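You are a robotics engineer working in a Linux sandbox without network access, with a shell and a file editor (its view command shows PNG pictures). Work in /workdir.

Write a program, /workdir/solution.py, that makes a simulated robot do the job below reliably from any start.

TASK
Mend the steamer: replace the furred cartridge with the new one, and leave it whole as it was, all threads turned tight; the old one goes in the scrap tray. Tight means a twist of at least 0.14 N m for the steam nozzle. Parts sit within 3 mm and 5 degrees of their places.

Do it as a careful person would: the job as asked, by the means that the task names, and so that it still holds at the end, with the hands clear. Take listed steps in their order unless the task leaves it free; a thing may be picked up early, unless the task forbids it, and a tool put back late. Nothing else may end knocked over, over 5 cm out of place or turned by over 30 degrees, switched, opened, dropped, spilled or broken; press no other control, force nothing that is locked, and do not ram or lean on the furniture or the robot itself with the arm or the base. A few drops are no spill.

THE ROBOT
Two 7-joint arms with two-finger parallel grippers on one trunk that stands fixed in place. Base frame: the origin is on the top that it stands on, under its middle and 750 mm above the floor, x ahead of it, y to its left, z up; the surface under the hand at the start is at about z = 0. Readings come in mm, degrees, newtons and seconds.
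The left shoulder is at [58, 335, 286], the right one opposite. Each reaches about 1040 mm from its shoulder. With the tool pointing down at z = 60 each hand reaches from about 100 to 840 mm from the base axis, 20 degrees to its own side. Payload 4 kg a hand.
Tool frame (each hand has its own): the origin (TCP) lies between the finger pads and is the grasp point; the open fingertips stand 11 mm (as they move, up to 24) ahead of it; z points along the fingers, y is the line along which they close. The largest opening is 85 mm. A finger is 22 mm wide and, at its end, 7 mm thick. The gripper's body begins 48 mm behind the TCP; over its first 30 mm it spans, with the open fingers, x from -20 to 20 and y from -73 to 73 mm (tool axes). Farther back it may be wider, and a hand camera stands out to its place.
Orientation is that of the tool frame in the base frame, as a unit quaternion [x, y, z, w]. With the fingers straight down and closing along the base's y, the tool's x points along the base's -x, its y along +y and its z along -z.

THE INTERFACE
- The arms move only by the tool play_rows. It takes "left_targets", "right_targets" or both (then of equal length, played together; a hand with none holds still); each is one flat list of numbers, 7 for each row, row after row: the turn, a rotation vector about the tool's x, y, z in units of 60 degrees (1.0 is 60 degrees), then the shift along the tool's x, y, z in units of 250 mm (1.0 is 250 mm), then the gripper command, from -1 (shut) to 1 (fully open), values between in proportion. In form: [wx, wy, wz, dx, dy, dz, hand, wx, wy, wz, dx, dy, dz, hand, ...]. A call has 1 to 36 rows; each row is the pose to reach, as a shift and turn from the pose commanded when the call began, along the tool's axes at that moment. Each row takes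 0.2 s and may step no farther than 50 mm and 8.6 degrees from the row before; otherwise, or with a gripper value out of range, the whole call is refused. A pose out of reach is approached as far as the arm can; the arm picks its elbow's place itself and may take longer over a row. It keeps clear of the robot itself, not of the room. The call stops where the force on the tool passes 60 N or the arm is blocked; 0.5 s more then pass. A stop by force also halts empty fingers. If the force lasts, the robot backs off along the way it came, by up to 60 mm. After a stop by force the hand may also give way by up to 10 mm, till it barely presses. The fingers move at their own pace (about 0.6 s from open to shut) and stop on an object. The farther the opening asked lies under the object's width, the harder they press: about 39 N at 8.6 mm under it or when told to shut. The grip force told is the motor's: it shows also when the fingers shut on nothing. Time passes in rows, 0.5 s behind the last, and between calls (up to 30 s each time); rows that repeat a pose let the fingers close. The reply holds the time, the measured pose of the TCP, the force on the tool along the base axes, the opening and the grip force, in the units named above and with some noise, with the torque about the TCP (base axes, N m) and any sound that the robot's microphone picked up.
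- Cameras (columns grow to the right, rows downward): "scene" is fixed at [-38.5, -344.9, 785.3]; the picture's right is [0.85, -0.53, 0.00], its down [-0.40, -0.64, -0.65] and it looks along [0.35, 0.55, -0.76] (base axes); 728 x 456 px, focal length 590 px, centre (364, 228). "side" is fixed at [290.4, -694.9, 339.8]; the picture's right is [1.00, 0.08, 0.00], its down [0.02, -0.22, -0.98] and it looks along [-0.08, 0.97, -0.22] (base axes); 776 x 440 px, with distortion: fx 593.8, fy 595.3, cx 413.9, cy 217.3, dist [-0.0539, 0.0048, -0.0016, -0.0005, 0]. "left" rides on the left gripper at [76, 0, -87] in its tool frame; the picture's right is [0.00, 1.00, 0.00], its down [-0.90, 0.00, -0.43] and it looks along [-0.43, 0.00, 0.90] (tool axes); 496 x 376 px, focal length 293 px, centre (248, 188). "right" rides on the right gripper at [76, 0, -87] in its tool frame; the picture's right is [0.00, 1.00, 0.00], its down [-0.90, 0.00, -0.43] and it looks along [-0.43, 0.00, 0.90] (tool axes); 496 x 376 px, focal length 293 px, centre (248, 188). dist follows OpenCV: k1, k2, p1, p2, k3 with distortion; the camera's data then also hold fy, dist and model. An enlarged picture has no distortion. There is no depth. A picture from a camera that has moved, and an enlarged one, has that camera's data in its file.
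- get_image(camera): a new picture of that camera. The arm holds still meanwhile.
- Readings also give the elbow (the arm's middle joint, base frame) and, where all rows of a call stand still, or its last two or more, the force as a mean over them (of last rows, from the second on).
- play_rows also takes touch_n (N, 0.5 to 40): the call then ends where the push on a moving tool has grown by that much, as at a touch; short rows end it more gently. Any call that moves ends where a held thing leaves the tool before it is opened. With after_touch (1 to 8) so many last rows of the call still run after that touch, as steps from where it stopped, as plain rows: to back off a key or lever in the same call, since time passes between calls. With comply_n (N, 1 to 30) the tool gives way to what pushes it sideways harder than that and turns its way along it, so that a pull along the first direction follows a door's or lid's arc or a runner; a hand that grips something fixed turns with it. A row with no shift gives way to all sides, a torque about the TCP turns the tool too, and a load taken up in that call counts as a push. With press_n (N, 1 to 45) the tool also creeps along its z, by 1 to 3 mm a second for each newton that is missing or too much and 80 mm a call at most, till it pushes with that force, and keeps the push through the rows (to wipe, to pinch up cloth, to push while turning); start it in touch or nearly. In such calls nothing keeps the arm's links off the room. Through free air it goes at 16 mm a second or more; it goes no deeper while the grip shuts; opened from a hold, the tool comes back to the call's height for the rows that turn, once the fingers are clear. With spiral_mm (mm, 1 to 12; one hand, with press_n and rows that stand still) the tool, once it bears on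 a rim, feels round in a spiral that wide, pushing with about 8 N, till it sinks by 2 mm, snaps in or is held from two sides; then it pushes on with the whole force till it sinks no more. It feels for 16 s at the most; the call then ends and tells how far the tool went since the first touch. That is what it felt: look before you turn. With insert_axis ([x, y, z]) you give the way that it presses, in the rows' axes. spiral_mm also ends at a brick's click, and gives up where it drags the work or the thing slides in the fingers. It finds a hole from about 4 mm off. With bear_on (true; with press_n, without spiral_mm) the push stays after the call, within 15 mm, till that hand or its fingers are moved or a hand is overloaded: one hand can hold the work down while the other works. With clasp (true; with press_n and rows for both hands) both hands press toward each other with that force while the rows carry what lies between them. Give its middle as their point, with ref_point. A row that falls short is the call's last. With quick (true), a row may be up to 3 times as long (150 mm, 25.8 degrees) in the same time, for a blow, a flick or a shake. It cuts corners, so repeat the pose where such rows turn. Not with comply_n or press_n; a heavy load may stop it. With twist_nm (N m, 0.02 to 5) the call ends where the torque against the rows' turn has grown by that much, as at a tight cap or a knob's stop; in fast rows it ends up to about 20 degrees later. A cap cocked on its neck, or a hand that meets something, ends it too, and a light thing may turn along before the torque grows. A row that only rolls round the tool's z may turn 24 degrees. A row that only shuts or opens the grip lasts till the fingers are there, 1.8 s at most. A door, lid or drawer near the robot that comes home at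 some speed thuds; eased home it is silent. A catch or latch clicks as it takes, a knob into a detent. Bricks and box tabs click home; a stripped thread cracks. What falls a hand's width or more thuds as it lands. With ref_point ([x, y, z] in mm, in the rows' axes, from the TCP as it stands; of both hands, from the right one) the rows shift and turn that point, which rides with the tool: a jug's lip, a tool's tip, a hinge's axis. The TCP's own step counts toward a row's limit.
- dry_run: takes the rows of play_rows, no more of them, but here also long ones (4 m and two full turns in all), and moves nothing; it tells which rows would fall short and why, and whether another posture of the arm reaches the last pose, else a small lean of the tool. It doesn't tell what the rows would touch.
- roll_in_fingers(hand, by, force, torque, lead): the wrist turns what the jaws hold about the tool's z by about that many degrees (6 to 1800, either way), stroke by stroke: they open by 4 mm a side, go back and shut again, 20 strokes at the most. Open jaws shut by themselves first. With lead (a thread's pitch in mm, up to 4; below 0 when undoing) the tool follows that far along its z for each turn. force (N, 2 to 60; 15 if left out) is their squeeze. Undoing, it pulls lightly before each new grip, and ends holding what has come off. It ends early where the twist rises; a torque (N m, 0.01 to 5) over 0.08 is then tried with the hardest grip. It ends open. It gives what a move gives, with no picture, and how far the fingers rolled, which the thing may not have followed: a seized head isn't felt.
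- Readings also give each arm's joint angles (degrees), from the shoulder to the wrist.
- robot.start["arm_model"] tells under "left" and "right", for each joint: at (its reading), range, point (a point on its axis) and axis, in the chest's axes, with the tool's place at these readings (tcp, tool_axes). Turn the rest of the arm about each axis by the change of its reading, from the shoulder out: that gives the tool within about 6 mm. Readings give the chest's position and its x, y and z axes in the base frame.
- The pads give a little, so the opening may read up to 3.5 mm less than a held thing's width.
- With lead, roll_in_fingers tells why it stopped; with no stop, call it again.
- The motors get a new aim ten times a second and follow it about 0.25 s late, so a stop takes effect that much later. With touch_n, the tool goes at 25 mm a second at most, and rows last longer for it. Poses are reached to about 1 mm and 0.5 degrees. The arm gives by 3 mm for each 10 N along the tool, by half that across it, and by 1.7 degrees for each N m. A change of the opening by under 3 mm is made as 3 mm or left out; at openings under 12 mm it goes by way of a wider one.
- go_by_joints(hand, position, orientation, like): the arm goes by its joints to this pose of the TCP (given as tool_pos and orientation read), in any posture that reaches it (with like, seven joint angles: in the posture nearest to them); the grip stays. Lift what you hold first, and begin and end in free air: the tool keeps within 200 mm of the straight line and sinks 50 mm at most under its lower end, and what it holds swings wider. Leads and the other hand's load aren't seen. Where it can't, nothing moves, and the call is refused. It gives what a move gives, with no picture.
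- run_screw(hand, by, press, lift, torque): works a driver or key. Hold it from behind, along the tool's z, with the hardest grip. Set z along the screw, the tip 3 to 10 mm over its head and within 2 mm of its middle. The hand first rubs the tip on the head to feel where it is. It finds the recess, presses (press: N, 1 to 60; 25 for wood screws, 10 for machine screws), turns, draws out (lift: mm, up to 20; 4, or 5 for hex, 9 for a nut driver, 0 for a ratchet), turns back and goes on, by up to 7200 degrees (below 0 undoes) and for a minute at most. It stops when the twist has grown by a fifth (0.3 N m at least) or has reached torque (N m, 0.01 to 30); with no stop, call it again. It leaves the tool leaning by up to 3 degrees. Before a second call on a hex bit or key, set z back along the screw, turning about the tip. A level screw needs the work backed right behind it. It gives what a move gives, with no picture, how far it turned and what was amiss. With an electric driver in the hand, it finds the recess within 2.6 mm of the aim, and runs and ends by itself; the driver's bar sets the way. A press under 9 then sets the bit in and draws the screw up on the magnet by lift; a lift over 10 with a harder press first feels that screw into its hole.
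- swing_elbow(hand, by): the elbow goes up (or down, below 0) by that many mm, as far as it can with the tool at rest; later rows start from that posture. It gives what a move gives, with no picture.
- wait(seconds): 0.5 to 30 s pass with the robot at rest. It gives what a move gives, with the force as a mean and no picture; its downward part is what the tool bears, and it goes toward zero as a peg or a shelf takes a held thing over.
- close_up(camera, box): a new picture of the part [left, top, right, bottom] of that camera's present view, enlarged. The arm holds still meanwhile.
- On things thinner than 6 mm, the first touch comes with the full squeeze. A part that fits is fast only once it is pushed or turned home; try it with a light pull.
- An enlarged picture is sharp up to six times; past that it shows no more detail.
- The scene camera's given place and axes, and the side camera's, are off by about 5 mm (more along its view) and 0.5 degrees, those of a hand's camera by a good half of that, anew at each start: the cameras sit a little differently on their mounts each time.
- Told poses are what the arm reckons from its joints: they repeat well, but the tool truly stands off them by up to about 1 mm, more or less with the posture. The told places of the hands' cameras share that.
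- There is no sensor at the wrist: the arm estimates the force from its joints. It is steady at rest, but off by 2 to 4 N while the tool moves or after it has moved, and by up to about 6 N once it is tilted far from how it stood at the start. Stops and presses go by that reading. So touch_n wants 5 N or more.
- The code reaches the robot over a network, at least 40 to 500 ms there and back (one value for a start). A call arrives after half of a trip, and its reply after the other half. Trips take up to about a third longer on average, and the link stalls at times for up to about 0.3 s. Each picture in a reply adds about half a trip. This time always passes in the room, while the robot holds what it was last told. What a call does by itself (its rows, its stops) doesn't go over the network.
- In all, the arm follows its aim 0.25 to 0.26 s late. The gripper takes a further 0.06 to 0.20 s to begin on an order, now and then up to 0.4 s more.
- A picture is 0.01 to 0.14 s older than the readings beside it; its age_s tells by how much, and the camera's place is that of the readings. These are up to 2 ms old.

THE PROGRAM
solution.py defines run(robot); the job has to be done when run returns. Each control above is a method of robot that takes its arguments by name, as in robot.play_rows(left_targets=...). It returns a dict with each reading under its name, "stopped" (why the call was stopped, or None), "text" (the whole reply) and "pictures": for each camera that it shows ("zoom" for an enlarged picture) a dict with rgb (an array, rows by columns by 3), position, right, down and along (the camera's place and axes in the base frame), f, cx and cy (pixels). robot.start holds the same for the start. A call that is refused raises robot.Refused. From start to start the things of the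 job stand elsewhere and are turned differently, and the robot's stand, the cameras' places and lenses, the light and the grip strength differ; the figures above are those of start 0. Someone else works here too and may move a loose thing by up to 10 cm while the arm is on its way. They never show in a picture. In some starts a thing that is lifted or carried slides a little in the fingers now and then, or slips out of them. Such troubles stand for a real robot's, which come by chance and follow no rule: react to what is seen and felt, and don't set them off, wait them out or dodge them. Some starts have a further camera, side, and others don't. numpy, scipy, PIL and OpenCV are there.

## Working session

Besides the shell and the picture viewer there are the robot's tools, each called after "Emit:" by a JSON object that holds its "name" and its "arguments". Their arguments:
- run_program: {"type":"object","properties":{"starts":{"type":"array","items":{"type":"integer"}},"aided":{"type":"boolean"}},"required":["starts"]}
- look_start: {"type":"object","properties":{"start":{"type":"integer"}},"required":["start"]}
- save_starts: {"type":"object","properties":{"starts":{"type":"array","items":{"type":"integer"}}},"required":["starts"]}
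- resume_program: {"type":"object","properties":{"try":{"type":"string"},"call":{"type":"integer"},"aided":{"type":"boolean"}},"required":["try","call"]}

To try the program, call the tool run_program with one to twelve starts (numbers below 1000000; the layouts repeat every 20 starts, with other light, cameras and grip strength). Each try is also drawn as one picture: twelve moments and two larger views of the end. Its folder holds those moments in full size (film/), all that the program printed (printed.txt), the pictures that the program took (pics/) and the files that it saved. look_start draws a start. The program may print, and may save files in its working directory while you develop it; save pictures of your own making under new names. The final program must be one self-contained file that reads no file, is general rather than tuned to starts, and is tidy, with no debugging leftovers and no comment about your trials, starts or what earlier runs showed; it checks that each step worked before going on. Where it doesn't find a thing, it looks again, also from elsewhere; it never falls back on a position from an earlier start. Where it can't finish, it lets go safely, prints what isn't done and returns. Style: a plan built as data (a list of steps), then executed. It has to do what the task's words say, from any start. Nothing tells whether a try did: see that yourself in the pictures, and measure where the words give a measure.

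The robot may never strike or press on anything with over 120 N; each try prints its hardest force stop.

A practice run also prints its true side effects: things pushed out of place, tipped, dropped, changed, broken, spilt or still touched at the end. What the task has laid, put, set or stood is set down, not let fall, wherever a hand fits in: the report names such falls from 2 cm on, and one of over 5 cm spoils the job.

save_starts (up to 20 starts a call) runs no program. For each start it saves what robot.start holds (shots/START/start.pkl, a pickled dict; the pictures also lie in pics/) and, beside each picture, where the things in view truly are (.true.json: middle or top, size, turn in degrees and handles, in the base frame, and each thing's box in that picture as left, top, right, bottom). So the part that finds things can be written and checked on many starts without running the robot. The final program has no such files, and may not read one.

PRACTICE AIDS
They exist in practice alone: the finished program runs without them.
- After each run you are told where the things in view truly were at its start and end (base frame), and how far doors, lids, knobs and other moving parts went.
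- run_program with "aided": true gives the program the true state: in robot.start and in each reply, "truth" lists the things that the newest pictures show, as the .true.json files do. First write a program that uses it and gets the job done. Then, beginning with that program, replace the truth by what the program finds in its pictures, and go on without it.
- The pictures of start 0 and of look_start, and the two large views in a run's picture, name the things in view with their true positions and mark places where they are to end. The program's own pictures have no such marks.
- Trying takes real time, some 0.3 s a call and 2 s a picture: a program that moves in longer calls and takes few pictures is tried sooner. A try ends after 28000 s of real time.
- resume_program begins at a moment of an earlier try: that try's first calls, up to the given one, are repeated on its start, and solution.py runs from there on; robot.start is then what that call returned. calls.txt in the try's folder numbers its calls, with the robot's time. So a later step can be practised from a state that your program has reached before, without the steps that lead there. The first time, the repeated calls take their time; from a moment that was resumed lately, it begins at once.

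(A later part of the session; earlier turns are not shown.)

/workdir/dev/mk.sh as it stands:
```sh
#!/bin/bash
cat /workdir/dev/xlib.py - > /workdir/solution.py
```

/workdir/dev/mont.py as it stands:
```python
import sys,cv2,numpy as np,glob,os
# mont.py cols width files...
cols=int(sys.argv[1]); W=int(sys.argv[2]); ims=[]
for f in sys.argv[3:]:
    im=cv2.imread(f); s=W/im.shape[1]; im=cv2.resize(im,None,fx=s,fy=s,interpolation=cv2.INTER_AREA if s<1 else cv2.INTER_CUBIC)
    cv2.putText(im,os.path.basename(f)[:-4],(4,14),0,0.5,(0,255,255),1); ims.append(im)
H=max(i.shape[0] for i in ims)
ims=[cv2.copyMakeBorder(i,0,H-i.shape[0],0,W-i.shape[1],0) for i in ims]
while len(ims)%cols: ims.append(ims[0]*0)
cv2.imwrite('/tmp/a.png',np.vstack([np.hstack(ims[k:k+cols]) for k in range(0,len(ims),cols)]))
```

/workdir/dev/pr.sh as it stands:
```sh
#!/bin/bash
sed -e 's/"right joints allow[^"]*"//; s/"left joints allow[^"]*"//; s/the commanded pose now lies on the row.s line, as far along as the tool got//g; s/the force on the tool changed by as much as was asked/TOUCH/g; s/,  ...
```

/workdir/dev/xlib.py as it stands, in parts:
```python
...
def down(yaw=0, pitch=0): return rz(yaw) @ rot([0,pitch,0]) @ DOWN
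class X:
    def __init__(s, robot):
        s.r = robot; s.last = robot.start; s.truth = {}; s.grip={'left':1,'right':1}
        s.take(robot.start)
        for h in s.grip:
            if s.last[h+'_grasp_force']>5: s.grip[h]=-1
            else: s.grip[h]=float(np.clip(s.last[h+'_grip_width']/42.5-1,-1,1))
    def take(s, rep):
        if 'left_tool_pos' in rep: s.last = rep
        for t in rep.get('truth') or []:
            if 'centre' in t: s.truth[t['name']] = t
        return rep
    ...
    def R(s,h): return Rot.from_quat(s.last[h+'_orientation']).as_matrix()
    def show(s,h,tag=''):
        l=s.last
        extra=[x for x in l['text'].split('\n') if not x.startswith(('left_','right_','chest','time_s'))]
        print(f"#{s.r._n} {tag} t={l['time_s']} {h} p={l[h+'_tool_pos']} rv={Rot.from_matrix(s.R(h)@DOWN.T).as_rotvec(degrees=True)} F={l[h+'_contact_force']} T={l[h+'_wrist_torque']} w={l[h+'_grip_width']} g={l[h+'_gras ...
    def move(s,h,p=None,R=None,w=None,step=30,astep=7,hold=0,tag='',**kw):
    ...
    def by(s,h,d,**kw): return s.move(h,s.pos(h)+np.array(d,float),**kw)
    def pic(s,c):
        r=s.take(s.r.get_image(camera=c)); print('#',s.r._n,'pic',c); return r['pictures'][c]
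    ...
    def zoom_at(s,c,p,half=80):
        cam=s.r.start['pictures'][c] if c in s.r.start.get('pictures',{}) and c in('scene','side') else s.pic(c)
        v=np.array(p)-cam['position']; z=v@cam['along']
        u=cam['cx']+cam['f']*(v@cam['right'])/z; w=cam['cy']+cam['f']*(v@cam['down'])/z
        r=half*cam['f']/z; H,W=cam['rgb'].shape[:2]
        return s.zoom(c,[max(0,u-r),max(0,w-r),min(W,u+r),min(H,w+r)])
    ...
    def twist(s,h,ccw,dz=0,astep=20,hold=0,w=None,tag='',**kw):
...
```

View /tmp/a.png

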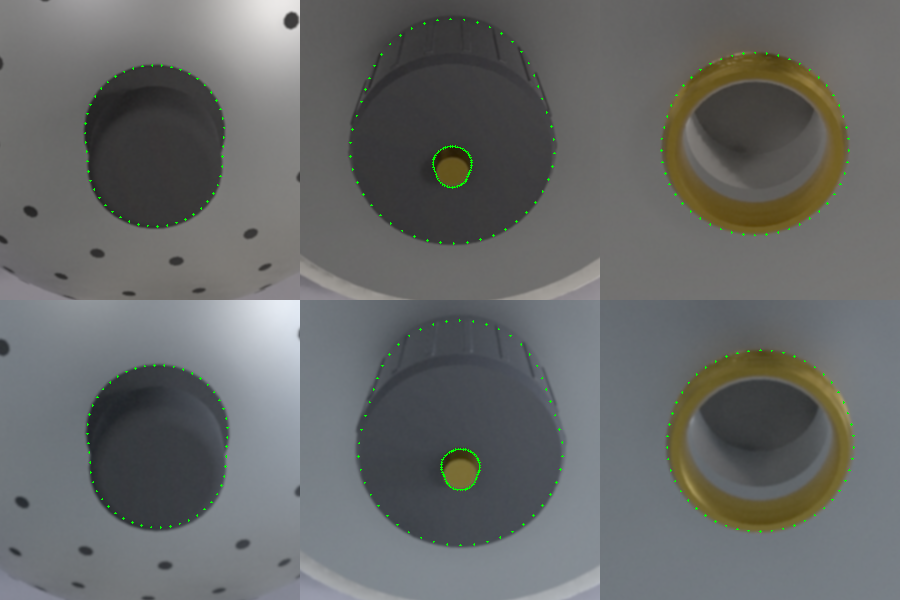

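```bash
cd /workdir/dev; sed -i 's/^        print(f"#{s.r._n} {tag}/        LOG(f"#{s.r._n} {tag}/; s/print(.#.,s.r._n/LOG("#",s.r._n/' xlib.py; sed -i 's/^class X:/def LOG(*a):\n    open("log.txt","a").write(" ".join(map(str,a))+"\\n")\nclass X:/' xlib.py
sed -i 's#/printed.txt#/log.txt#' pr.sh
./mk.sh <<'EOF'
def run(robot):
    x=X(robot); h='right'
    x.move(h,w=72); x.by(h,[0,0,140]); x.twist(h,145)
    x.move(h,[305,-293,200],down(0),w=56); x.move(h,[305,-293,110],down(0),step=20); x.move(h,w=0)
    x.move(h,[305,-293,240],down(0))
    for off in (5,3,1.5,0):
        LOG('OFFSET',off)
        x.move(h,[276+off,-85,240 if off==5 else 185],down(0)); x.move(h,[276+off,-85,180],down(0))
        x.move(h,[276+off,-85,158],down(0),step=2,touch_n=8); x.pic('side'); LOG(x.truth['steam dome'])
        for i in range(3): x.take(robot.play_rows(right_targets=[0,0,0,0,0,2/250,-1]*3)); x.show(h,'push')
        x.pic('side'); LOG(x.truth['steam dome'], x.truth['cap steamer'])
        if off: x.by(h,[0,0,20],step=4)
    x.move(h,w=56); x.by(h,[0,0,120])
    x.move(h,[250,-250,250],down(-90),w=50); x.zoom_at('side',[250,-250,330],130)
    x.move(h,[250,-250,250],down(0),w=50); x.zoom_at('side',[250,-250,330],130)
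    # handover
    P=np.array([330,100,260.])
    x.move('left',[400,400,330],down(90))
    x.move(h,P,down(-90,45),w=34)
    a=-x.R(h)[:,0]; a=a*np.sign(a[2]); LOG(a,x.R(h))
    for d in (120,70,55,45,35): x.move('left',P+a*d,down(90,45) if (down(90,45)[:,2]@a)<-0.9 else down(90,-45),w=56)
    x.pic('left'); x.pic('scene')
    r=robot.dry_run(right_targets=[0,0,0,0,0,-0.5,0, 0,0,0,0,2,-0.5,0]); LOG(r)
    r=robot.dry_run(right_targets=[0,0,0,0,0,-0.2,0]); LOG(r)
    r=robot.dry_run(right_targets=[0,0,0,0,0,-0.5,0, 0,0,2,0,0,-0.5,0, 0,0,4,0,0,-0.5,0, 0,0,6,0,0,-0.5,0]); LOG(r)
EOF
grep -n "" ../runs/010_start0/calls.txt | sed -n 179,188p
```

```text
179:179 272.6 s play_rows
180:180 272.8 s get_image
181:181 274.4 s play_rows
182:182 274.6 s get_image
183:183 276.2 s play_rows
184:184 276.4 s get_image
185:185 277.9 s play_rows
186:186 278.1 s get_image
187:187 279.7 s play_rows
188:188 279.9 s get_image
```

Emit:
{"name": "resume_program", "arguments": {"try": "010_start0", "call": 186, "aided": true}}

```text
start 0: the program ran to its end; ended at 361 s after 60 calls; force stops 0; side effects: none; picture: runs/013_start0/film.png
truly, at the start (base frame, mm): cap steamer middle [276.0, -85.0, 36.0], turned -104.0 degrees; new cartridge middle [242.0, 186.0, 43.0], turned -163.0 degrees; steam dome middle [276.0, -85.0, 105.0], turned -104.0 degrees; scrap tray top [364.0, 285.0, 4.0], turned -85.0 degrees; cap steamer leaflet middle [553.0, 40.0, 133.0], turned -94.0 degrees; scrap tray middle [364.0, 285.0, 15.0], turned -85.0 degrees; box lid middle [263.0, 508.0, 100.0], turned -88.0 degrees; baseball cap middle [294.0, 505.0, 74.0], its own corners [[165.0, 584.0, 38.0], [165.0, 441.0, 27.0], [373.0, 430.0, 60.0], [370.0, 566.0, 82.0]], 71%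 lying open; cartridge board middle [204.0, 167.0, 12.0], turned -118.0 degrees; storage box middle [263.0, 508.0, 50.0], turned -88.0 degrees
truly, at the end (base frame, mm): cap steamer middle [276.0, -85.0, 36.0], turned -104.0 degrees; steam dome middle [276.0, -85.0, 106.0], turned -103.0 degrees; furred cartridge middle [364.0, 285.0, 39.0], turned -103.0 degrees; scrap tray top [364.0, 285.0, 4.0], turned -85.0 degrees; cap steamer leaflet middle [553.0, 40.0, 133.0], turned -94.0 degrees; cartridge board middle [204.0, 167.0, 12.0], turned -118.0 degrees; scrap tray middle [364.0, 285.0, 15.0], turned -85.0 degrees; box lid middle [263.0, 508.0, 100.0], turned -88.0 degrees; baseball cap middle [294.0, 505.0, 74.0], its own corners [[165.0, 584.0, 38.0], [165.0, 441.0, 27.0], [373.0, 430.0, 60.0], [370.0, 566.0, 82.0]], 71% lying open
```

```bash
cd /workdir/dev; n=$(ls ../runs | tail -1); echo $n; ./pr.sh $n 700 | sed 's/ q=\[[^]]*\]//; s/ T=\[[^]]*\]//; s/.size.: [^]]*]//g;s/stop=None //' | grep -v "pic" | tail -n +7; cd ../runs/$n/pics; python3 /workdir/dev/mont.py 2 700 $(ls *zoom.png | tail -2) $(ls *left.png | tail -1) $(ls *scene.png | tail -1)
```

```text
013_start0
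#8  t=291.3 right p=[305.1, -292.9, 240.2] rv=[ 0.    0.11 -0.23] F=[-1.7, 1.9, -2.0] w=26.3 g=38.7 []
OFFSET 5
#9  t=293.4 right p=[280.6, -84.9, 239.0] rv=[ 0.   -0.11  0.34] F=[-1.9, 0.4, -1.9] w=26.3 g=39.3 []
#10  t=294.6 right p=[280.7, -85.5, 180.6] rv=[ 0.    0.   -0.23] F=[-1.4, -0.4, -1.5] w=26.3 g=39.0 []
#11  t=297.6 right p=[279.7, -85.0, 166.0] rv=[ 0.   -0.11 -0.23] F=[-3.2, 1.7, 1.3] w=26.3 g=38.4 stop=stopped in row 11 (right hand): TOUCH;  []
{'name': 'steam dome', 'centre': [279.0, -85.0, 108.0], , 'yaw': -103.0, 'tilt': 2, 'foot_top_z': [52.0, 164.0]}
#13 push t=299.4 right p=[279.7, -85.0, 165.5] rv=[ 0.   -0.11 -0.11] F=[-4.2, 1.1, 3.7] w=26.3 g=38.4 []
#14 push t=300.7 right p=[279.3, -84.5, 165.0] rv=[-0.23 -0.11 -0.23] F=[-7.6, 0.4, 8.6] w=26.3 g=38.1 []
#15 push t=302.1 right p=[278.5, -84.4, 164.2] rv=[-0.23  0.   -0.23] F=[-9.8, -1.0, 11.1] w=26.3 g=39.1 []
{'name': 'steam dome', 'centre': [278.0, -85.0, 107.0], , 'yaw': -103.0, 'tilt': 1, 'foot_top_z': [52.0, 162.0]} {'name': 'cap steamer', 'centre': [276.0, -85.0, 36.0], , 'yaw': -104.0, 'tilt': 0, 'foot_top_z': [0.0, 72.0]}
#17  t=304.3 right p=[281.3, -85.4, 179.2] rv=[ 0.   -0.11 -0.23] F=[-1.5, 0.8, -1.7] w=26.3 g=38.4 []
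OFFSET 3
#18  t=305.2 right p=[279.0, -85.1, 184.6] rv=[ 0.   -0.11  0.34] F=[-1.0, 0.5, -1.6] w=26.3 g=38.6 []
#19  t=306.1 right p=[278.7, -84.9, 179.9] rv=[-0.11 -0.11 -0.23] F=[-1.3, 1.3, -1.7] w=26.3 g=39.0 []
#20  t=309.0 right p=[277.5, -84.9, 164.7] rv=[ 0.11  0.23 -0.11] F=[-2.7, 1.5, 0.7] w=26.3 g=39.2 stop=stopped in row 11 (right hand): TOUCH;  []
{'name': 'steam dome', 'centre': [277.0, -85.0, 107.0], , 'yaw': -103.0, 'tilt': 1, 'foot_top_z': [53.0, 161.0]}
#22 push t=310.6 right p=[277.8, -84.7, 163.9] rv=[ 0.    0.34 -0.11] F=[-4.9, 0.6, 3.9] w=26.3 g=39.2 []
#23 push t=311.9 right p=[277.7, -84.6, 163.6] rv=[ 0.11  0.23 -0.11] F=[-7.0, -0.6, 8.1] w=26.3 g=38.8 []
#24 push t=313.2 right p=[277.4, -84.6, 163.4] rv=[ 0.    0.11 -0.11] F=[-6.7, -0.3, 12.4] w=26.3 g=39.0 []
{'name': 'steam dome', 'centre': [277.0, -85.0, 106.0], , 'yaw': -103.0, 'tilt': 1, 'foot_top_z': [52.0, 160.0]} {'name': 'cap steamer', 'centre': [276.0, -85.0, 36.0], , 'yaw': -104.0, 'tilt': 0, 'foot_top_z': [0.0, 72.0]}
#26  t=315.4 right p=[279.1, -84.7, 178.0] rv=[ 0.11  0.23 -0.11] F=[-0.5, -0.1, -2.0] w=26.3 g=39.1 []
OFFSET 1.5
#27  t=316.3 right p=[277.0, -85.5, 185.0] rv=[ 0.11  0.23 -0.11] F=[-0.5, 1.4, -1.6] w=26.3 g=38.3 []
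#28  t=317.1 right p=[277.9, -84.2, 179.8] rv=[-0.23 -0.23  0.46] F=[-0.4, 0.3, -1.5] w=26.3 g=38.8 []
#29  t=320.0 right p=[276.7, -84.8, 164.5] rv=[ 0.    0.23 -0.11] F=[-1.7, 0.1, -1.4] w=26.3 g=39.1 stop=stopped in row 11 (right hand): TOUCH;  []
{'name': 'steam dome', 'centre': [277.0, -85.0, 107.0], , 'yaw': -103.0, 'tilt': 0, 'foot_top_z': [53.0, 161.0]}
#31 push t=321.6 right p=[277.1, -84.9, 163.8] rv=[ 0.11  0.23 -0.11] F=[-3.8, -0.7, 4.1] w=26.3 g=39.1 []
#32 push t=322.9 right p=[276.9, -84.7, 163.7] rv=[ 0.11  0.11 -0.11] F=[-4.4, -0.6, 7.6] w=26.3 g=38.3 []
#33 push t=324.1 right p=[277.0, -84.6, 163.2] rv=[-0.11  0.23 -0.11] F=[-4.4, -1.1, 11.8] w=26.3 g=38.8 []
{'name': 'steam dome', 'centre': [277.0, -84.0, 106.0], , 'yaw': -103.0, 'tilt': 1, 'foot_top_z': [52.0, 160.0]} {'name': 'cap steamer', 'centre': [276.0, -85.0, 36.0], , 'yaw': -104.0, 'tilt': 0, 'foot_top_z': [0.0, 72.0]}
#35  t=326.3 right p=[277.2, -84.9, 178.4] rv=[ 0.11  0.11 -0.23] F=[-0.9, 1.4, -1.2] w=26.3 g=38.9 []
OFFSET 0
#36  t=327.2 right p=[276.0, -85.2, 184.1] rv=[ 0.11  0.23 -0.11] F=[-0.1, 1.9, -2.0] w=26.3 g=38.6 []
#37  t=328.1 right p=[275.9, -84.8, 180.9] rv=[-0.23 -0.34  0.34] F=[-1.5, -0.1, -0.6] w=26.3 g=38.6 []
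#38  t=331.2 right p=[275.8, -84.7, 163.8] rv=[ 0.   -0.23 -0.23] F=[-0.3, 0.7, -0.6] w=26.3 g=39.1 stop=stopped in row 12 (right hand): TOUCH;  []
{'name': 'steam dome', 'centre': [276.0, -85.0, 106.0], , 'yaw': -103.0, 'tilt': 0, 'foot_top_z': [53.0, 159.0]}
#40 push t=332.9 right p=[276.0, -84.7, 163.6] rv=[ 0.   -0.23 -0.11] F=[-1.4, 0.5, 5.5] w=26.3 g=38.8 []
#41 push t=334.2 right p=[276.0, -84.5, 163.6] rv=[ 0.   -0.23 -0.11] F=[-1.4, 0.0, 8.2] w=26.3 g=38.1 []
#42 push t=335.5 right p=[276.0, -84.5, 163.5] rv=[ 0.   -0.34 -0.11] F=[-1.9, -0.3, 12.9] w=26.3 g=39.4 []
{'name': 'steam dome', 'centre': [276.0, -84.0, 106.0], , 'yaw': -103.0, 'tilt': 0, 'foot_top_z': [53.0, 159.0]} {'name': 'cap steamer', 'centre': [276.0, -85.0, 36.0], , 'yaw': -104.0, 'tilt': 0, 'foot_top_z': [0.0, 72.0]}
#44  t=337.7 right p=[276.1, -84.7, 163.8] rv=[ 0.   -0.34 -0.23] F=[-1.9, 1.3, 0.7] w=56.0 g=0.1 [, 'heard: snap']
#45  t=339.2 right p=[276.9, -85.9, 278.3] rv=[ 0.    0.   -0.11] F=[-1.9, 1.0, 0.1] w=56.0 g=0.1 []
#46  t=342.5 right p=[250.3, -249.5, 248.8] rv=[ -0.     0.13 -90.  ] F=[0.1, 1.7, 0.6] w=50.1 g=0.1 []
# 47 zoom side
#48  t=346.1 right p=[249.6, -249.6, 250.5] rv=[ 0.   -0.11  0.  ] F=[-1.4, 0.5, 0.1] w=50.1 g=0.0 []
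# 49 zoom side
#50  t=349.8 left p=[399.5, 400.7, 329.5] rv=[-0.13  0.25 90.  ] F=[2.8, -2.1, -0.8] w=60.8 g=0.0 []
#51  t=353.5 right p=[329.2, 100.5, 259.4] rv=[ 35.06  35.06 -84.54] F=[-1.3, 1.2, 2.6] w=33.9 g=0.0 []
[-0.01  0.71  0.71] [[-0.01  1.   -0.  ]
 [ 0.71  0.01  0.71]
 [ 0.71  0.   -0.71]]
#52  t=355.9 left p=[330.5, 184.4, 344.7] rv=[-35.07  34.55  84.95] F=[1.9, -2.1, 0.2] w=55.7 g=0.1 []
#53  t=356.9 left p=[329.6, 149.5, 309.0] rv=[-35.12  35.77  84.93] F=[4.0, -1.5, 2.5] w=55.7 g=0.1 []
#54  t=357.8 left p=[329.4, 138.7, 299.4] rv=[-34.97  35.23  85.03] F=[3.7, -0.4, 4.4] w=55.7 g=0.0 []
#55  t=358.7 left p=[330.0, 132.5, 290.6] rv=[-35.48  35.09  84.72] F=[2.9, 0.1, 1.8] w=55.7 g=0.0 []
#56  t=359.6 left p=[329.3, 124.4, 285.3] rv=[-34.97  35.23  85.03] F=[4.1, -1.9, 0.8] w=55.7 g=0.0 []
{'stopped': None, 'text': 'right hand would fall short: row 2 (row 2: joint 4 at its end (1 is at the shoulder); short by 101.0 mm and 0.0 degrees; no clear posture reaches the last pose from here; it does with the tool turned by [0.0, -21.0, -21.0] degrees about the base axes)', 'right hand would fall short': 'row 2 (row 2: joint 4 at its end (1 is at the shoulder); short by 101.0 mm and 0.0 degrees; no clear posture reaches the last pose from here; it does with the tool turned by [0.0, -21.0, -21.0] degrees about the base axes)', 'truth': [{'name': 'cap steamer', 'centre': [276.0, -85.0, 36.0], , 'yaw': -104.0, 'tilt': 0, 'foot_top_z': [0.0, 72.0]}, {'name': 'st
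{'stopped': None, 'text': 'every row is in reach', 'every row is in reach': '', 'truth': [{'name': 'cap steamer', 'centre': [276.0, -85.0, 36.0], , 'yaw': -104.0, 'tilt': 0, 'foot_top_z': [0.0, 72.0]}, {'name': 'steam nozzle', 'centre': [276.0, -85.0, 86.0], , 'yaw': -100.0, 'tilt': 0, 'foot_top_z': [60.0, 111.0]}, {'name': 'steam dome', 'centre': [276.0, -85.0, 106.0], , 'yaw': -103.0, 'tilt': 0, 'foot_top_z': [53.0, 159.0]}, {'name': 'furred cartridge', 'centre': [364.0, 285.0, 39.0], , 'yaw': -103.0, 'tilt': 0, 'foot_top_z': [4.0, 74.0]}, {'name': 'scrap tray', 'top': [364.0, 285.0
{'stopped': None, 'text': 'right hand would fall short: row 4 (row 4: joint 7 at its end (1 is at the shoulder); short by 0.0 mm and 91.0 degrees; another posture of the arm reaches the last pose)', 'right hand would fall short': 'row 4 (row 4: joint 7 at its end (1 is at the shoulder); short by 0.0 mm and 91.0 degrees; another posture of the arm reaches the last pose)', 'truth': [{'name': 'cap steamer', 'centre': [276.0, -85.0, 36.0], , 'yaw': -104.0, 'tilt': 0, 'foot_top_z': [0.0, 72.0]}, {'name': 'steam nozzle', 'centre': [276.0, -85.0, 86.0], , 'yaw': -100.0, 'tilt': 0, 'foot_top_z': [60.0, 111.0]}, {'name': 'steam dome', 'centre': [2
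```

View /tmp/a.png

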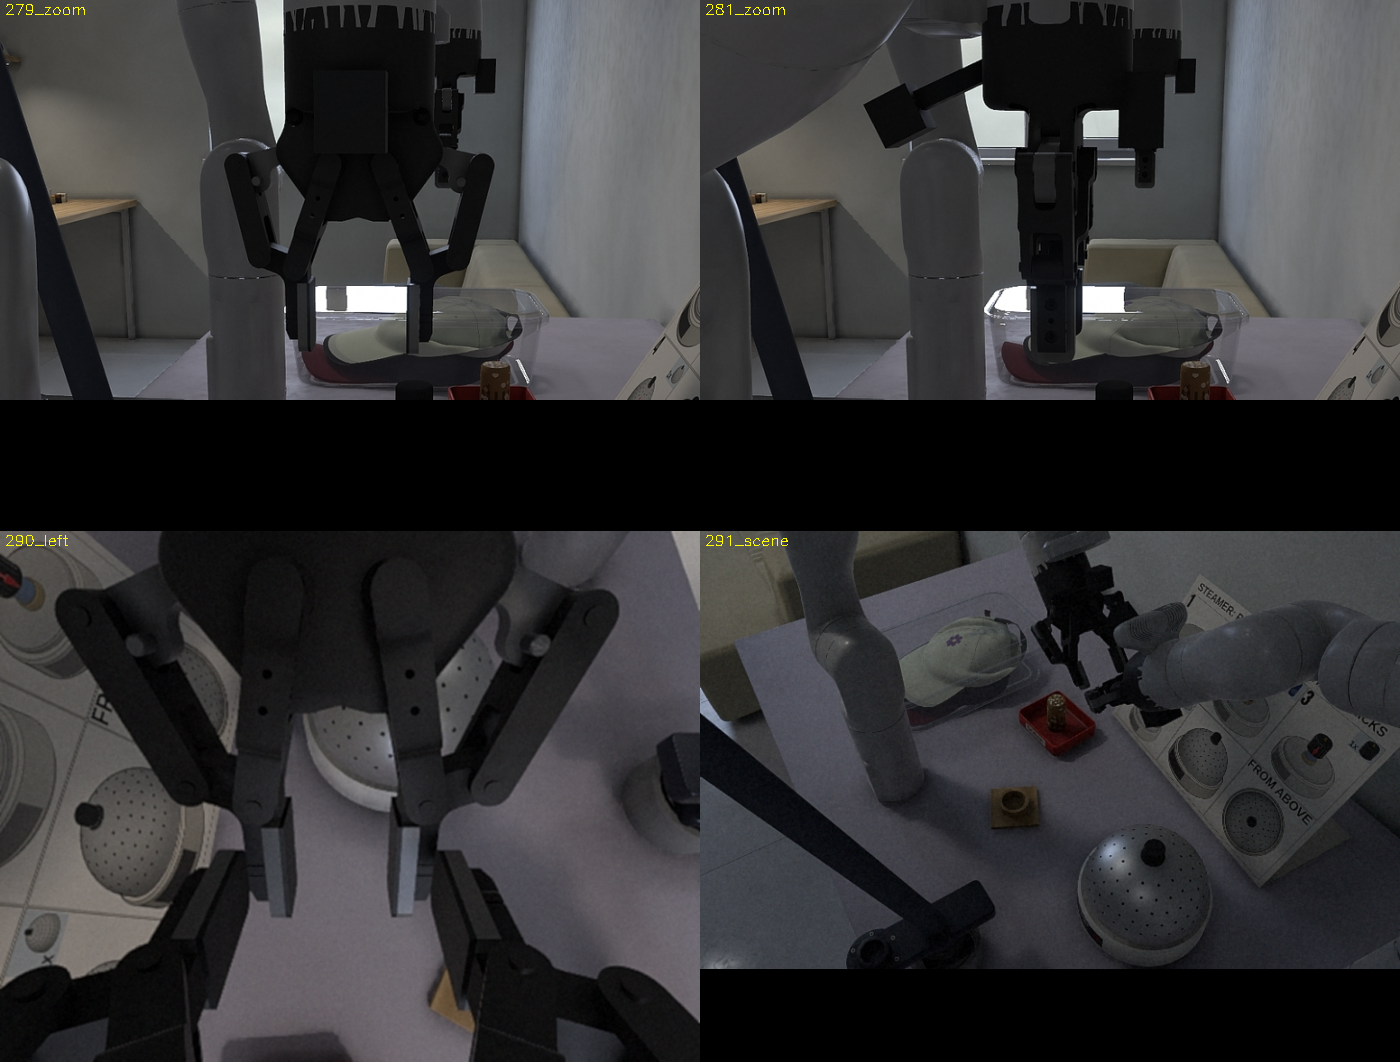

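```bash
cd /workdir && ls -la . dev runs && cat dev/p1_geometry.py && cat dev/p2_vision.py
```

```text
.:
total 40
drwxr-xr-x  7 agent agent 4096 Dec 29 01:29 .
drwxr-xr-x 22 root  root  4096 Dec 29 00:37 ..
drwxr-xr-x  2 agent agent 4096 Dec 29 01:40 dev
drwxr-xr-x  2 agent agent 4096 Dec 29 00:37 pics
drwxr-xr-x 15 agent agent 4096 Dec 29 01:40 runs
drwxr-xr-x 42 agent agent 4096 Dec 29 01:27 shots
-rw-r--r--  1 agent agent 5333 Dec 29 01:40 solution.py
drwxr-xr-x  3 agent agent 4096 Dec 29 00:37 start0

dev:
total 40
drwxr-xr-x 2 agent agent 4096 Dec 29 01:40 .
drwxr-xr-x 7 agent agent 4096 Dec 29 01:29 ..
-rwxr-xr-x 1 agent agent   62 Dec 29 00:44 mk.sh
-rw-r--r-- 1 agent agent  597 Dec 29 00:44 mont.py
-rw-r--r-- 1 agent agent 2461 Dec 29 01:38 p1_geometry.py
-rw-r--r-- 1 agent agent 8159 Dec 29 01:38 p2_vision.py
-rwxr-xr-x 1 agent agent  303 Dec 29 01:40 pr.sh
-rw-r--r-- 1 agent agent 1216 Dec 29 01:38 t1.py
-rw-r--r-- 1 agent agent 3838 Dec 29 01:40 xlib.py

runs:
total 60
drwxr-xr-x 15 agent agent 4096 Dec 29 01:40 .
drwxr-xr-x  7 agent agent 4096 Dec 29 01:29 ..
drwxr-xr-x  4 agent agent 4096 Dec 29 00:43 002_start3
drwxr-xr-x  4 agent agent 4096 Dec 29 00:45 003_start0
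drwxr-xr-x  4 agent agent 4096 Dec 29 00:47 004_start0
drwxr-xr-x  4 agent agent 4096 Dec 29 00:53 005_start0
drwxr-xr-x  4 agent agent 4096 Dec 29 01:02 006_start0
drwxr-xr-x  4 agent agent 4096 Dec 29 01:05 007_start0
drwxr-xr-x  4 agent agent 4096 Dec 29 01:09 008_start0
drwxr-xr-x  4 agent agent 4096 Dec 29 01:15 009_start0
drwxr-xr-x  4 agent agent 4096 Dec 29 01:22 010_start0
drwxr-xr-x  4 agent agent 4096 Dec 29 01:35 012_start22
drwxr-xr-x  4 agent agent 4096 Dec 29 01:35 012_start28
drwxr-xr-x  4 agent agent 4096 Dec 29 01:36 012_start34
drwxr-xr-x  4 agent agent 4096 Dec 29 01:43 013_start0
import cv2
import numpy as np
from scipy import ndimage
from scipy.optimize import least_squares
from scipy.spatial.transform import Rotation

# Lengths are in mm, angles in degrees, forces in N and torques in N m.

UP = np.array([0.0, 0.0, 1.0])

# Heights over the table with the steamer whole.
BASE_RADIUS, RIM_Z, PLATE_Z, NECK_Z = 95.0, 52.0, 60.0, 72.0
DOME_SEAT_Z, NOZZLE_SEAT_Z, CARTRIDGE_SEAT_Z = 52.0, 60.0, 27.0
DOME_RADIUS, DOME_HEIGHT = 85.5, 106.0
NOZZLE_RADIUS, NOZZLE_HEIGHT = 27.5, 51.0
CARTRIDGE_RADIUS, CARTRIDGE_LENGTH = 17.0, 70.0
TRAY_SIZE, TRAY_RIM_Z, TRAY_FLOOR_Z = (120.0, 100.0), 30.0, 4.0
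THREAD_PITCH = 3.0


def unit(v):
    return np.asarray(v, float) / np.linalg.norm(v)


def turn(vector):
    """The rotation matrix of a rotation vector in degrees."""
    return Rotation.from_rotvec(np.asarray(vector, float), degrees=True).as_matrix()


def turn_between(axes, other):
    """The rotation vector, in the first axes, that leads to the other axes."""
    return Rotation.from_matrix(axes.T @ other).as_rotvec(degrees=True)


def angle_between(a, b):
    return float(np.degrees(np.arccos(np.clip(unit(a) @ unit(b), -1, 1))))


def pointing_down(yaw, pitch=0.0):
    """Tool axes with the fingers down; at yaw 0 the camera is on the robot's side."""
    return turn([0, 0, yaw]) @ turn([0, pitch, 0]) @ np.diag([-1.0, 1.0, -1.0])


def axes_round(axis):
    """Right-handed axes whose third one is the given direction."""
    side = unit(np.cross([0, 1, 0] if abs(axis[1]) < 0.9 else [1, 0, 0], axis))
    return np.column_stack([side, np.cross(axis, side), axis])


def at_height(point, z):
    return np.array([point[0], point[1], z], float)


def apart(a, b):
    """The distance of two points as seen from above."""
    return float(np.hypot(a[0] - b[0], a[1] - b[1]))


class Pose:
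    """Where a round part is: the middle of its foot and the way its top points."""

    def __init__(self, foot, axis=UP):
        self.foot, self.axis = np.array(foot, float), unit(axis)

    def at(self, height):
        return self.foot + height * self.axis

    def moved(self, position, axes):
        return Pose(position + axes @ self.foot, axes @ self.axis)

    def seen_from(self, position, axes):
        return Pose(axes.T @ (self.foot - position), axes.T @ self.axis)

    def flipped(self, length):
        return Pose(self.at(length), -self.axis)

    @property
    def tilt(self):
        return angle_between(self.axis, UP)


# ---------------------------------------------------------------- pictures

class View:
    """A picture, its camera, and the colour measures that tell the parts apart."""

    def __init__(self, picture, mount=np.zeros(6)):
        self.rgb = cv2.GaussianBlur(picture["rgb"].astype(np.float32), (0, 0), 0.9)
        self.told_position = np.array(picture["position"], float)
        told = np.column_stack([picture["right"], picture["down"], picture["along"]])
        self.told_axes = Rotation.from_matrix(told).as_matrix()
        self.focal = float(picture["f"])
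        self.centre = np.array([picture["cx"], picture["cy"]], float) - 0.5
        self.size = np.array(self.rgb.shape[1::-1])
        self.measures = {}
        self.correct(mount)

    def correct(self, mount):
        """Applies the shift and turn by which the camera sits off its told place."""
        self.position = self.told_position + self.told_axes @ mount[:3]
        self.axes = self.told_axes @ turn(mount[3:])

    def depth(self, points):
        return (np.asarray(points) - self.position) @ self.axes[:, 2]

    def project(self, points):
        local = (np.asarray(points) - self.position) @ self.axes
        return self.centre + self.focal * local[..., :2] / np.maximum(local[..., 2:], 1.0)

    def ray(self, pixels):
        flat = (np.asarray(pixels, float) - self.centre) / self.focal
        return np.concatenate([flat, np.ones_like(flat[..., :1])], -1) @ self.axes.T

    def on_level(self, pixels, z):
        ray = self.ray(pixels)
        return self.position + ray * (z - self.position[2]) / np.minimum(ray[..., 2:], -1e-3)

    def scale(self, point):
        """Pixels to the mm at a point."""
        return self.focal / max(float(self.depth(point)), 1.0)

    def shows(self, points, margin=2):
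        pixels = self.project(points)
        inside = ((pixels >= margin) & (pixels < self.size - 1 - margin)).all(-1)
        return inside & (self.depth(points) > 1)

    def measure(self, name):
        if name not in self.measures:
            red, green, blue = np.moveaxis(self.rgb, -1, 0)
            total = red + green + blue + 24
            self.measures[name] = {
                "dark": lambda: -0.5 * np.log(total),
                "blue": lambda: (blue - red) / total,
                "brass": lambda: (0.5 * (red + green) - blue) / total,
                "brown": lambda: (red - blue) / total,
                "red": lambda: (red - np.maximum(green, blue)) / total,
            }[name]()
        return self.measures[name]

    def sample(self, name, pixels):
        where = [pixels[..., 1], pixels[..., 0]]
        return ndimage.map_coordinates(self.measure(name), where, order=1, mode="nearest")


class Shape:
    """A convex round body, as (radius, height) rings, and the measure it stands out in."""

    def __init__(self, measure, contrast, rings):
        self.measure, self.contrast, self.rings = measure, contrast, np.array(rings, float)
        angles = np.linspace(0, 2 * np.pi, 72, endpoint=False)
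        self.points = np.vstack([
            np.column_stack([r * np.cos(angles), r * np.sin(angles), np.full(72, h)])
            for r, h in self.rings])
        self.middle = 0.5 * (self.rings[0, 1] + self.rings[-1, 1])

    def hull(self, view, pose):
        points = pose.foot + self.points @ axes_round(pose.axis).T
        pixels = view.project(points)
        order = cv2.convexHull(pixels.astype(np.float32), returnPoints=False).ravel()
        return points[order], pixels[order]

    def outline(self, view, pose, count=90):
        """Points spread along the silhouette, with its outward normals in the picture."""
        points, pixels = self.hull(view, pose)
        sides = np.roll(pixels, -1, 0) - pixels
        lengths = np.linalg.norm(sides, axis=1) + 1e-9
        ends = np.cumsum(lengths)
        along = (np.arange(count) + 0.5) / count * ends[-1]
        side = np.searchsorted(ends, along)
        share = (1 - (ends[side] - along) / lengths[side])[:, None]
        spread = points[side] * (1 - share) + np.roll(points, -1, 0)[side] * share
        normals = sides[side][:, ::-1] * [1, -1] / lengths[side, None]
        outward = np.sign(((pixels[side] - pixels.mean(0)) * normals).sum(1))
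        return spread, normals * outward[:, None]

    def mask(self, view, pose, shrink=1):
        picture = np.zeros(view.size[::-1] // shrink, np.uint8)
        corners = np.clip(self.hull(view, pose)[1] / shrink, -3000, 3000)
        cv2.fillConvexPoly(picture, np.round(corners * 8).astype(np.int32), 1, shift=3)
        return picture > 0


KNOB = Shape("dark", 0.12, [(15.7, 84.5), (15.7, 85.3), (13.9, 103), (13.1, 105.1), (11, 106)])
NOZZLE = Shape("dark", 0.08, [(25.8, 0), (27.2, 1.6), (27.2, 39.8), (25.7, 43.2), (5, 45.6)])
NOZZLE_TIP = Shape("brass", 0.04, [(5, 45.6), (4, 51)])
NECK = Shape("brass", 0.04, [(22.7, 63), (22.7, 70), (21.6, 72)])
CARTRIDGE_RINGS = [(15.5, 0), (17, 1.5), (17, 68.5), (15.5, 70)]
NEW_CARTRIDGE = Shape("blue", 0.05, CARTRIDGE_RINGS)
OLD_CARTRIDGE = Shape("brown", 0.04, CARTRIDGE_RINGS)


def edges_near(view, shape, pose, reach):
    """The silhouette's points, their normals, and the edge found within reach of each."""
    points, normals = shape.outline(view, pose)
    shown = view.shows(points, 4) & ~view.hidden(points, shape, pose)
    points, normals = points[shown], normals[shown]
    span = max(3, int(reach * view.scale(pose.at(shape.middle))))
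    steps = np.arange(-span - 2, span + 3)
    pixels = view.project(points)
    lines = pixels[:, None] + steps[:, None] * normals[:, None]
    values = view.sample(shape.measure, lines)
    drop = values[:, :-4] + values[:, 1:-3] - values[:, 3:-1] - values[:, 4:]
    drop = 0.5 * drop * (1 - 0.3 * (steps[2:-2] / span) ** 2)
    best = np.clip(drop.argmax(1), 1, 2 * span - 1)
    rows = np.arange(len(best))
    before, peak, after = drop[rows, best - 1], drop[rows, best], drop[rows, best + 1]
    shift = best - span + 0.5 * (after - before) / np.maximum(2 * peak - before - after, 1e-6)
    found = (peak > 0.5 * shape.contrast) & (peak >= before) & (peak >= after)
    edges = pixels + shift[:, None] * normals
    return points[found], normals[found], edges[found], len(points)


def fit(views, shapes, pose, leeway, reaches=(5, 2.5, 1.2, 1.0)):
    """Moves a pose till the shapes' silhouettes lie on the edges in the views.

    leeway has a row for each way that the pose may move: a shift and a turn of the size
    that may be expected. Returns the pose and the share of the silhouette that is borne out.
    """
    start, pivot, amounts = pose, shapes[0].middle, np.zeros(len(leeway))

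    def posed(values):
        change = values @ leeway
        axis = turn(change[3:]) @ start.axis
        return Pose(start.at(pivot) + change[:3] - pivot * axis, axis)

    def misses(values):
        trial, parts = posed(values), []
        swing = np.cross(pose.axis, trial.axis)
        for view, (points, normals, edges, _) in found:
            arms = points - pose.at(pivot)
            shifted = trial.at(pivot) + arms + np.cross(swing, arms)
            off = ((view.project(shifted) - edges) * normals).sum(1)
            parts.append(off / view.scale(pose.at(pivot)))
        return np.concatenate(parts)

    for reach in reaches:
        found = [(view, edges_near(view, shape, pose, reach))
                 for view in views for shape in shapes]
        if sum(len(edges[0]) for _, edges in found) < 15:
            return pose, 0.0
        soft = 0.2 * reach

        def cost(values):
            off = misses(values)
            return np.concatenate([np.sign(off) * soft * np.sqrt(np.log1p((off / soft) ** 2)),
                                   0.3 * values])

        amounts = least_squares(cost, amounts, max_nfev=25).x
        off = misses(amounts)
        pose = posed(amounts)
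    slack = max(0.7, 1.0 / min(view.scale(pose.at(pivot)) for view in views))
    return pose, float((np.abs(off) < slack).sum() / sum(edges[3] for _, edges in found))


ON_LEVEL = np.diag([20.0, 20.0, 0, 0, 0, 0])[:2]
UPRIGHT = np.diag([20.0, 20.0, 20.0, 0, 0, 0])[:3]
ANY_WAY = np.diag([20.0] * 6)
```

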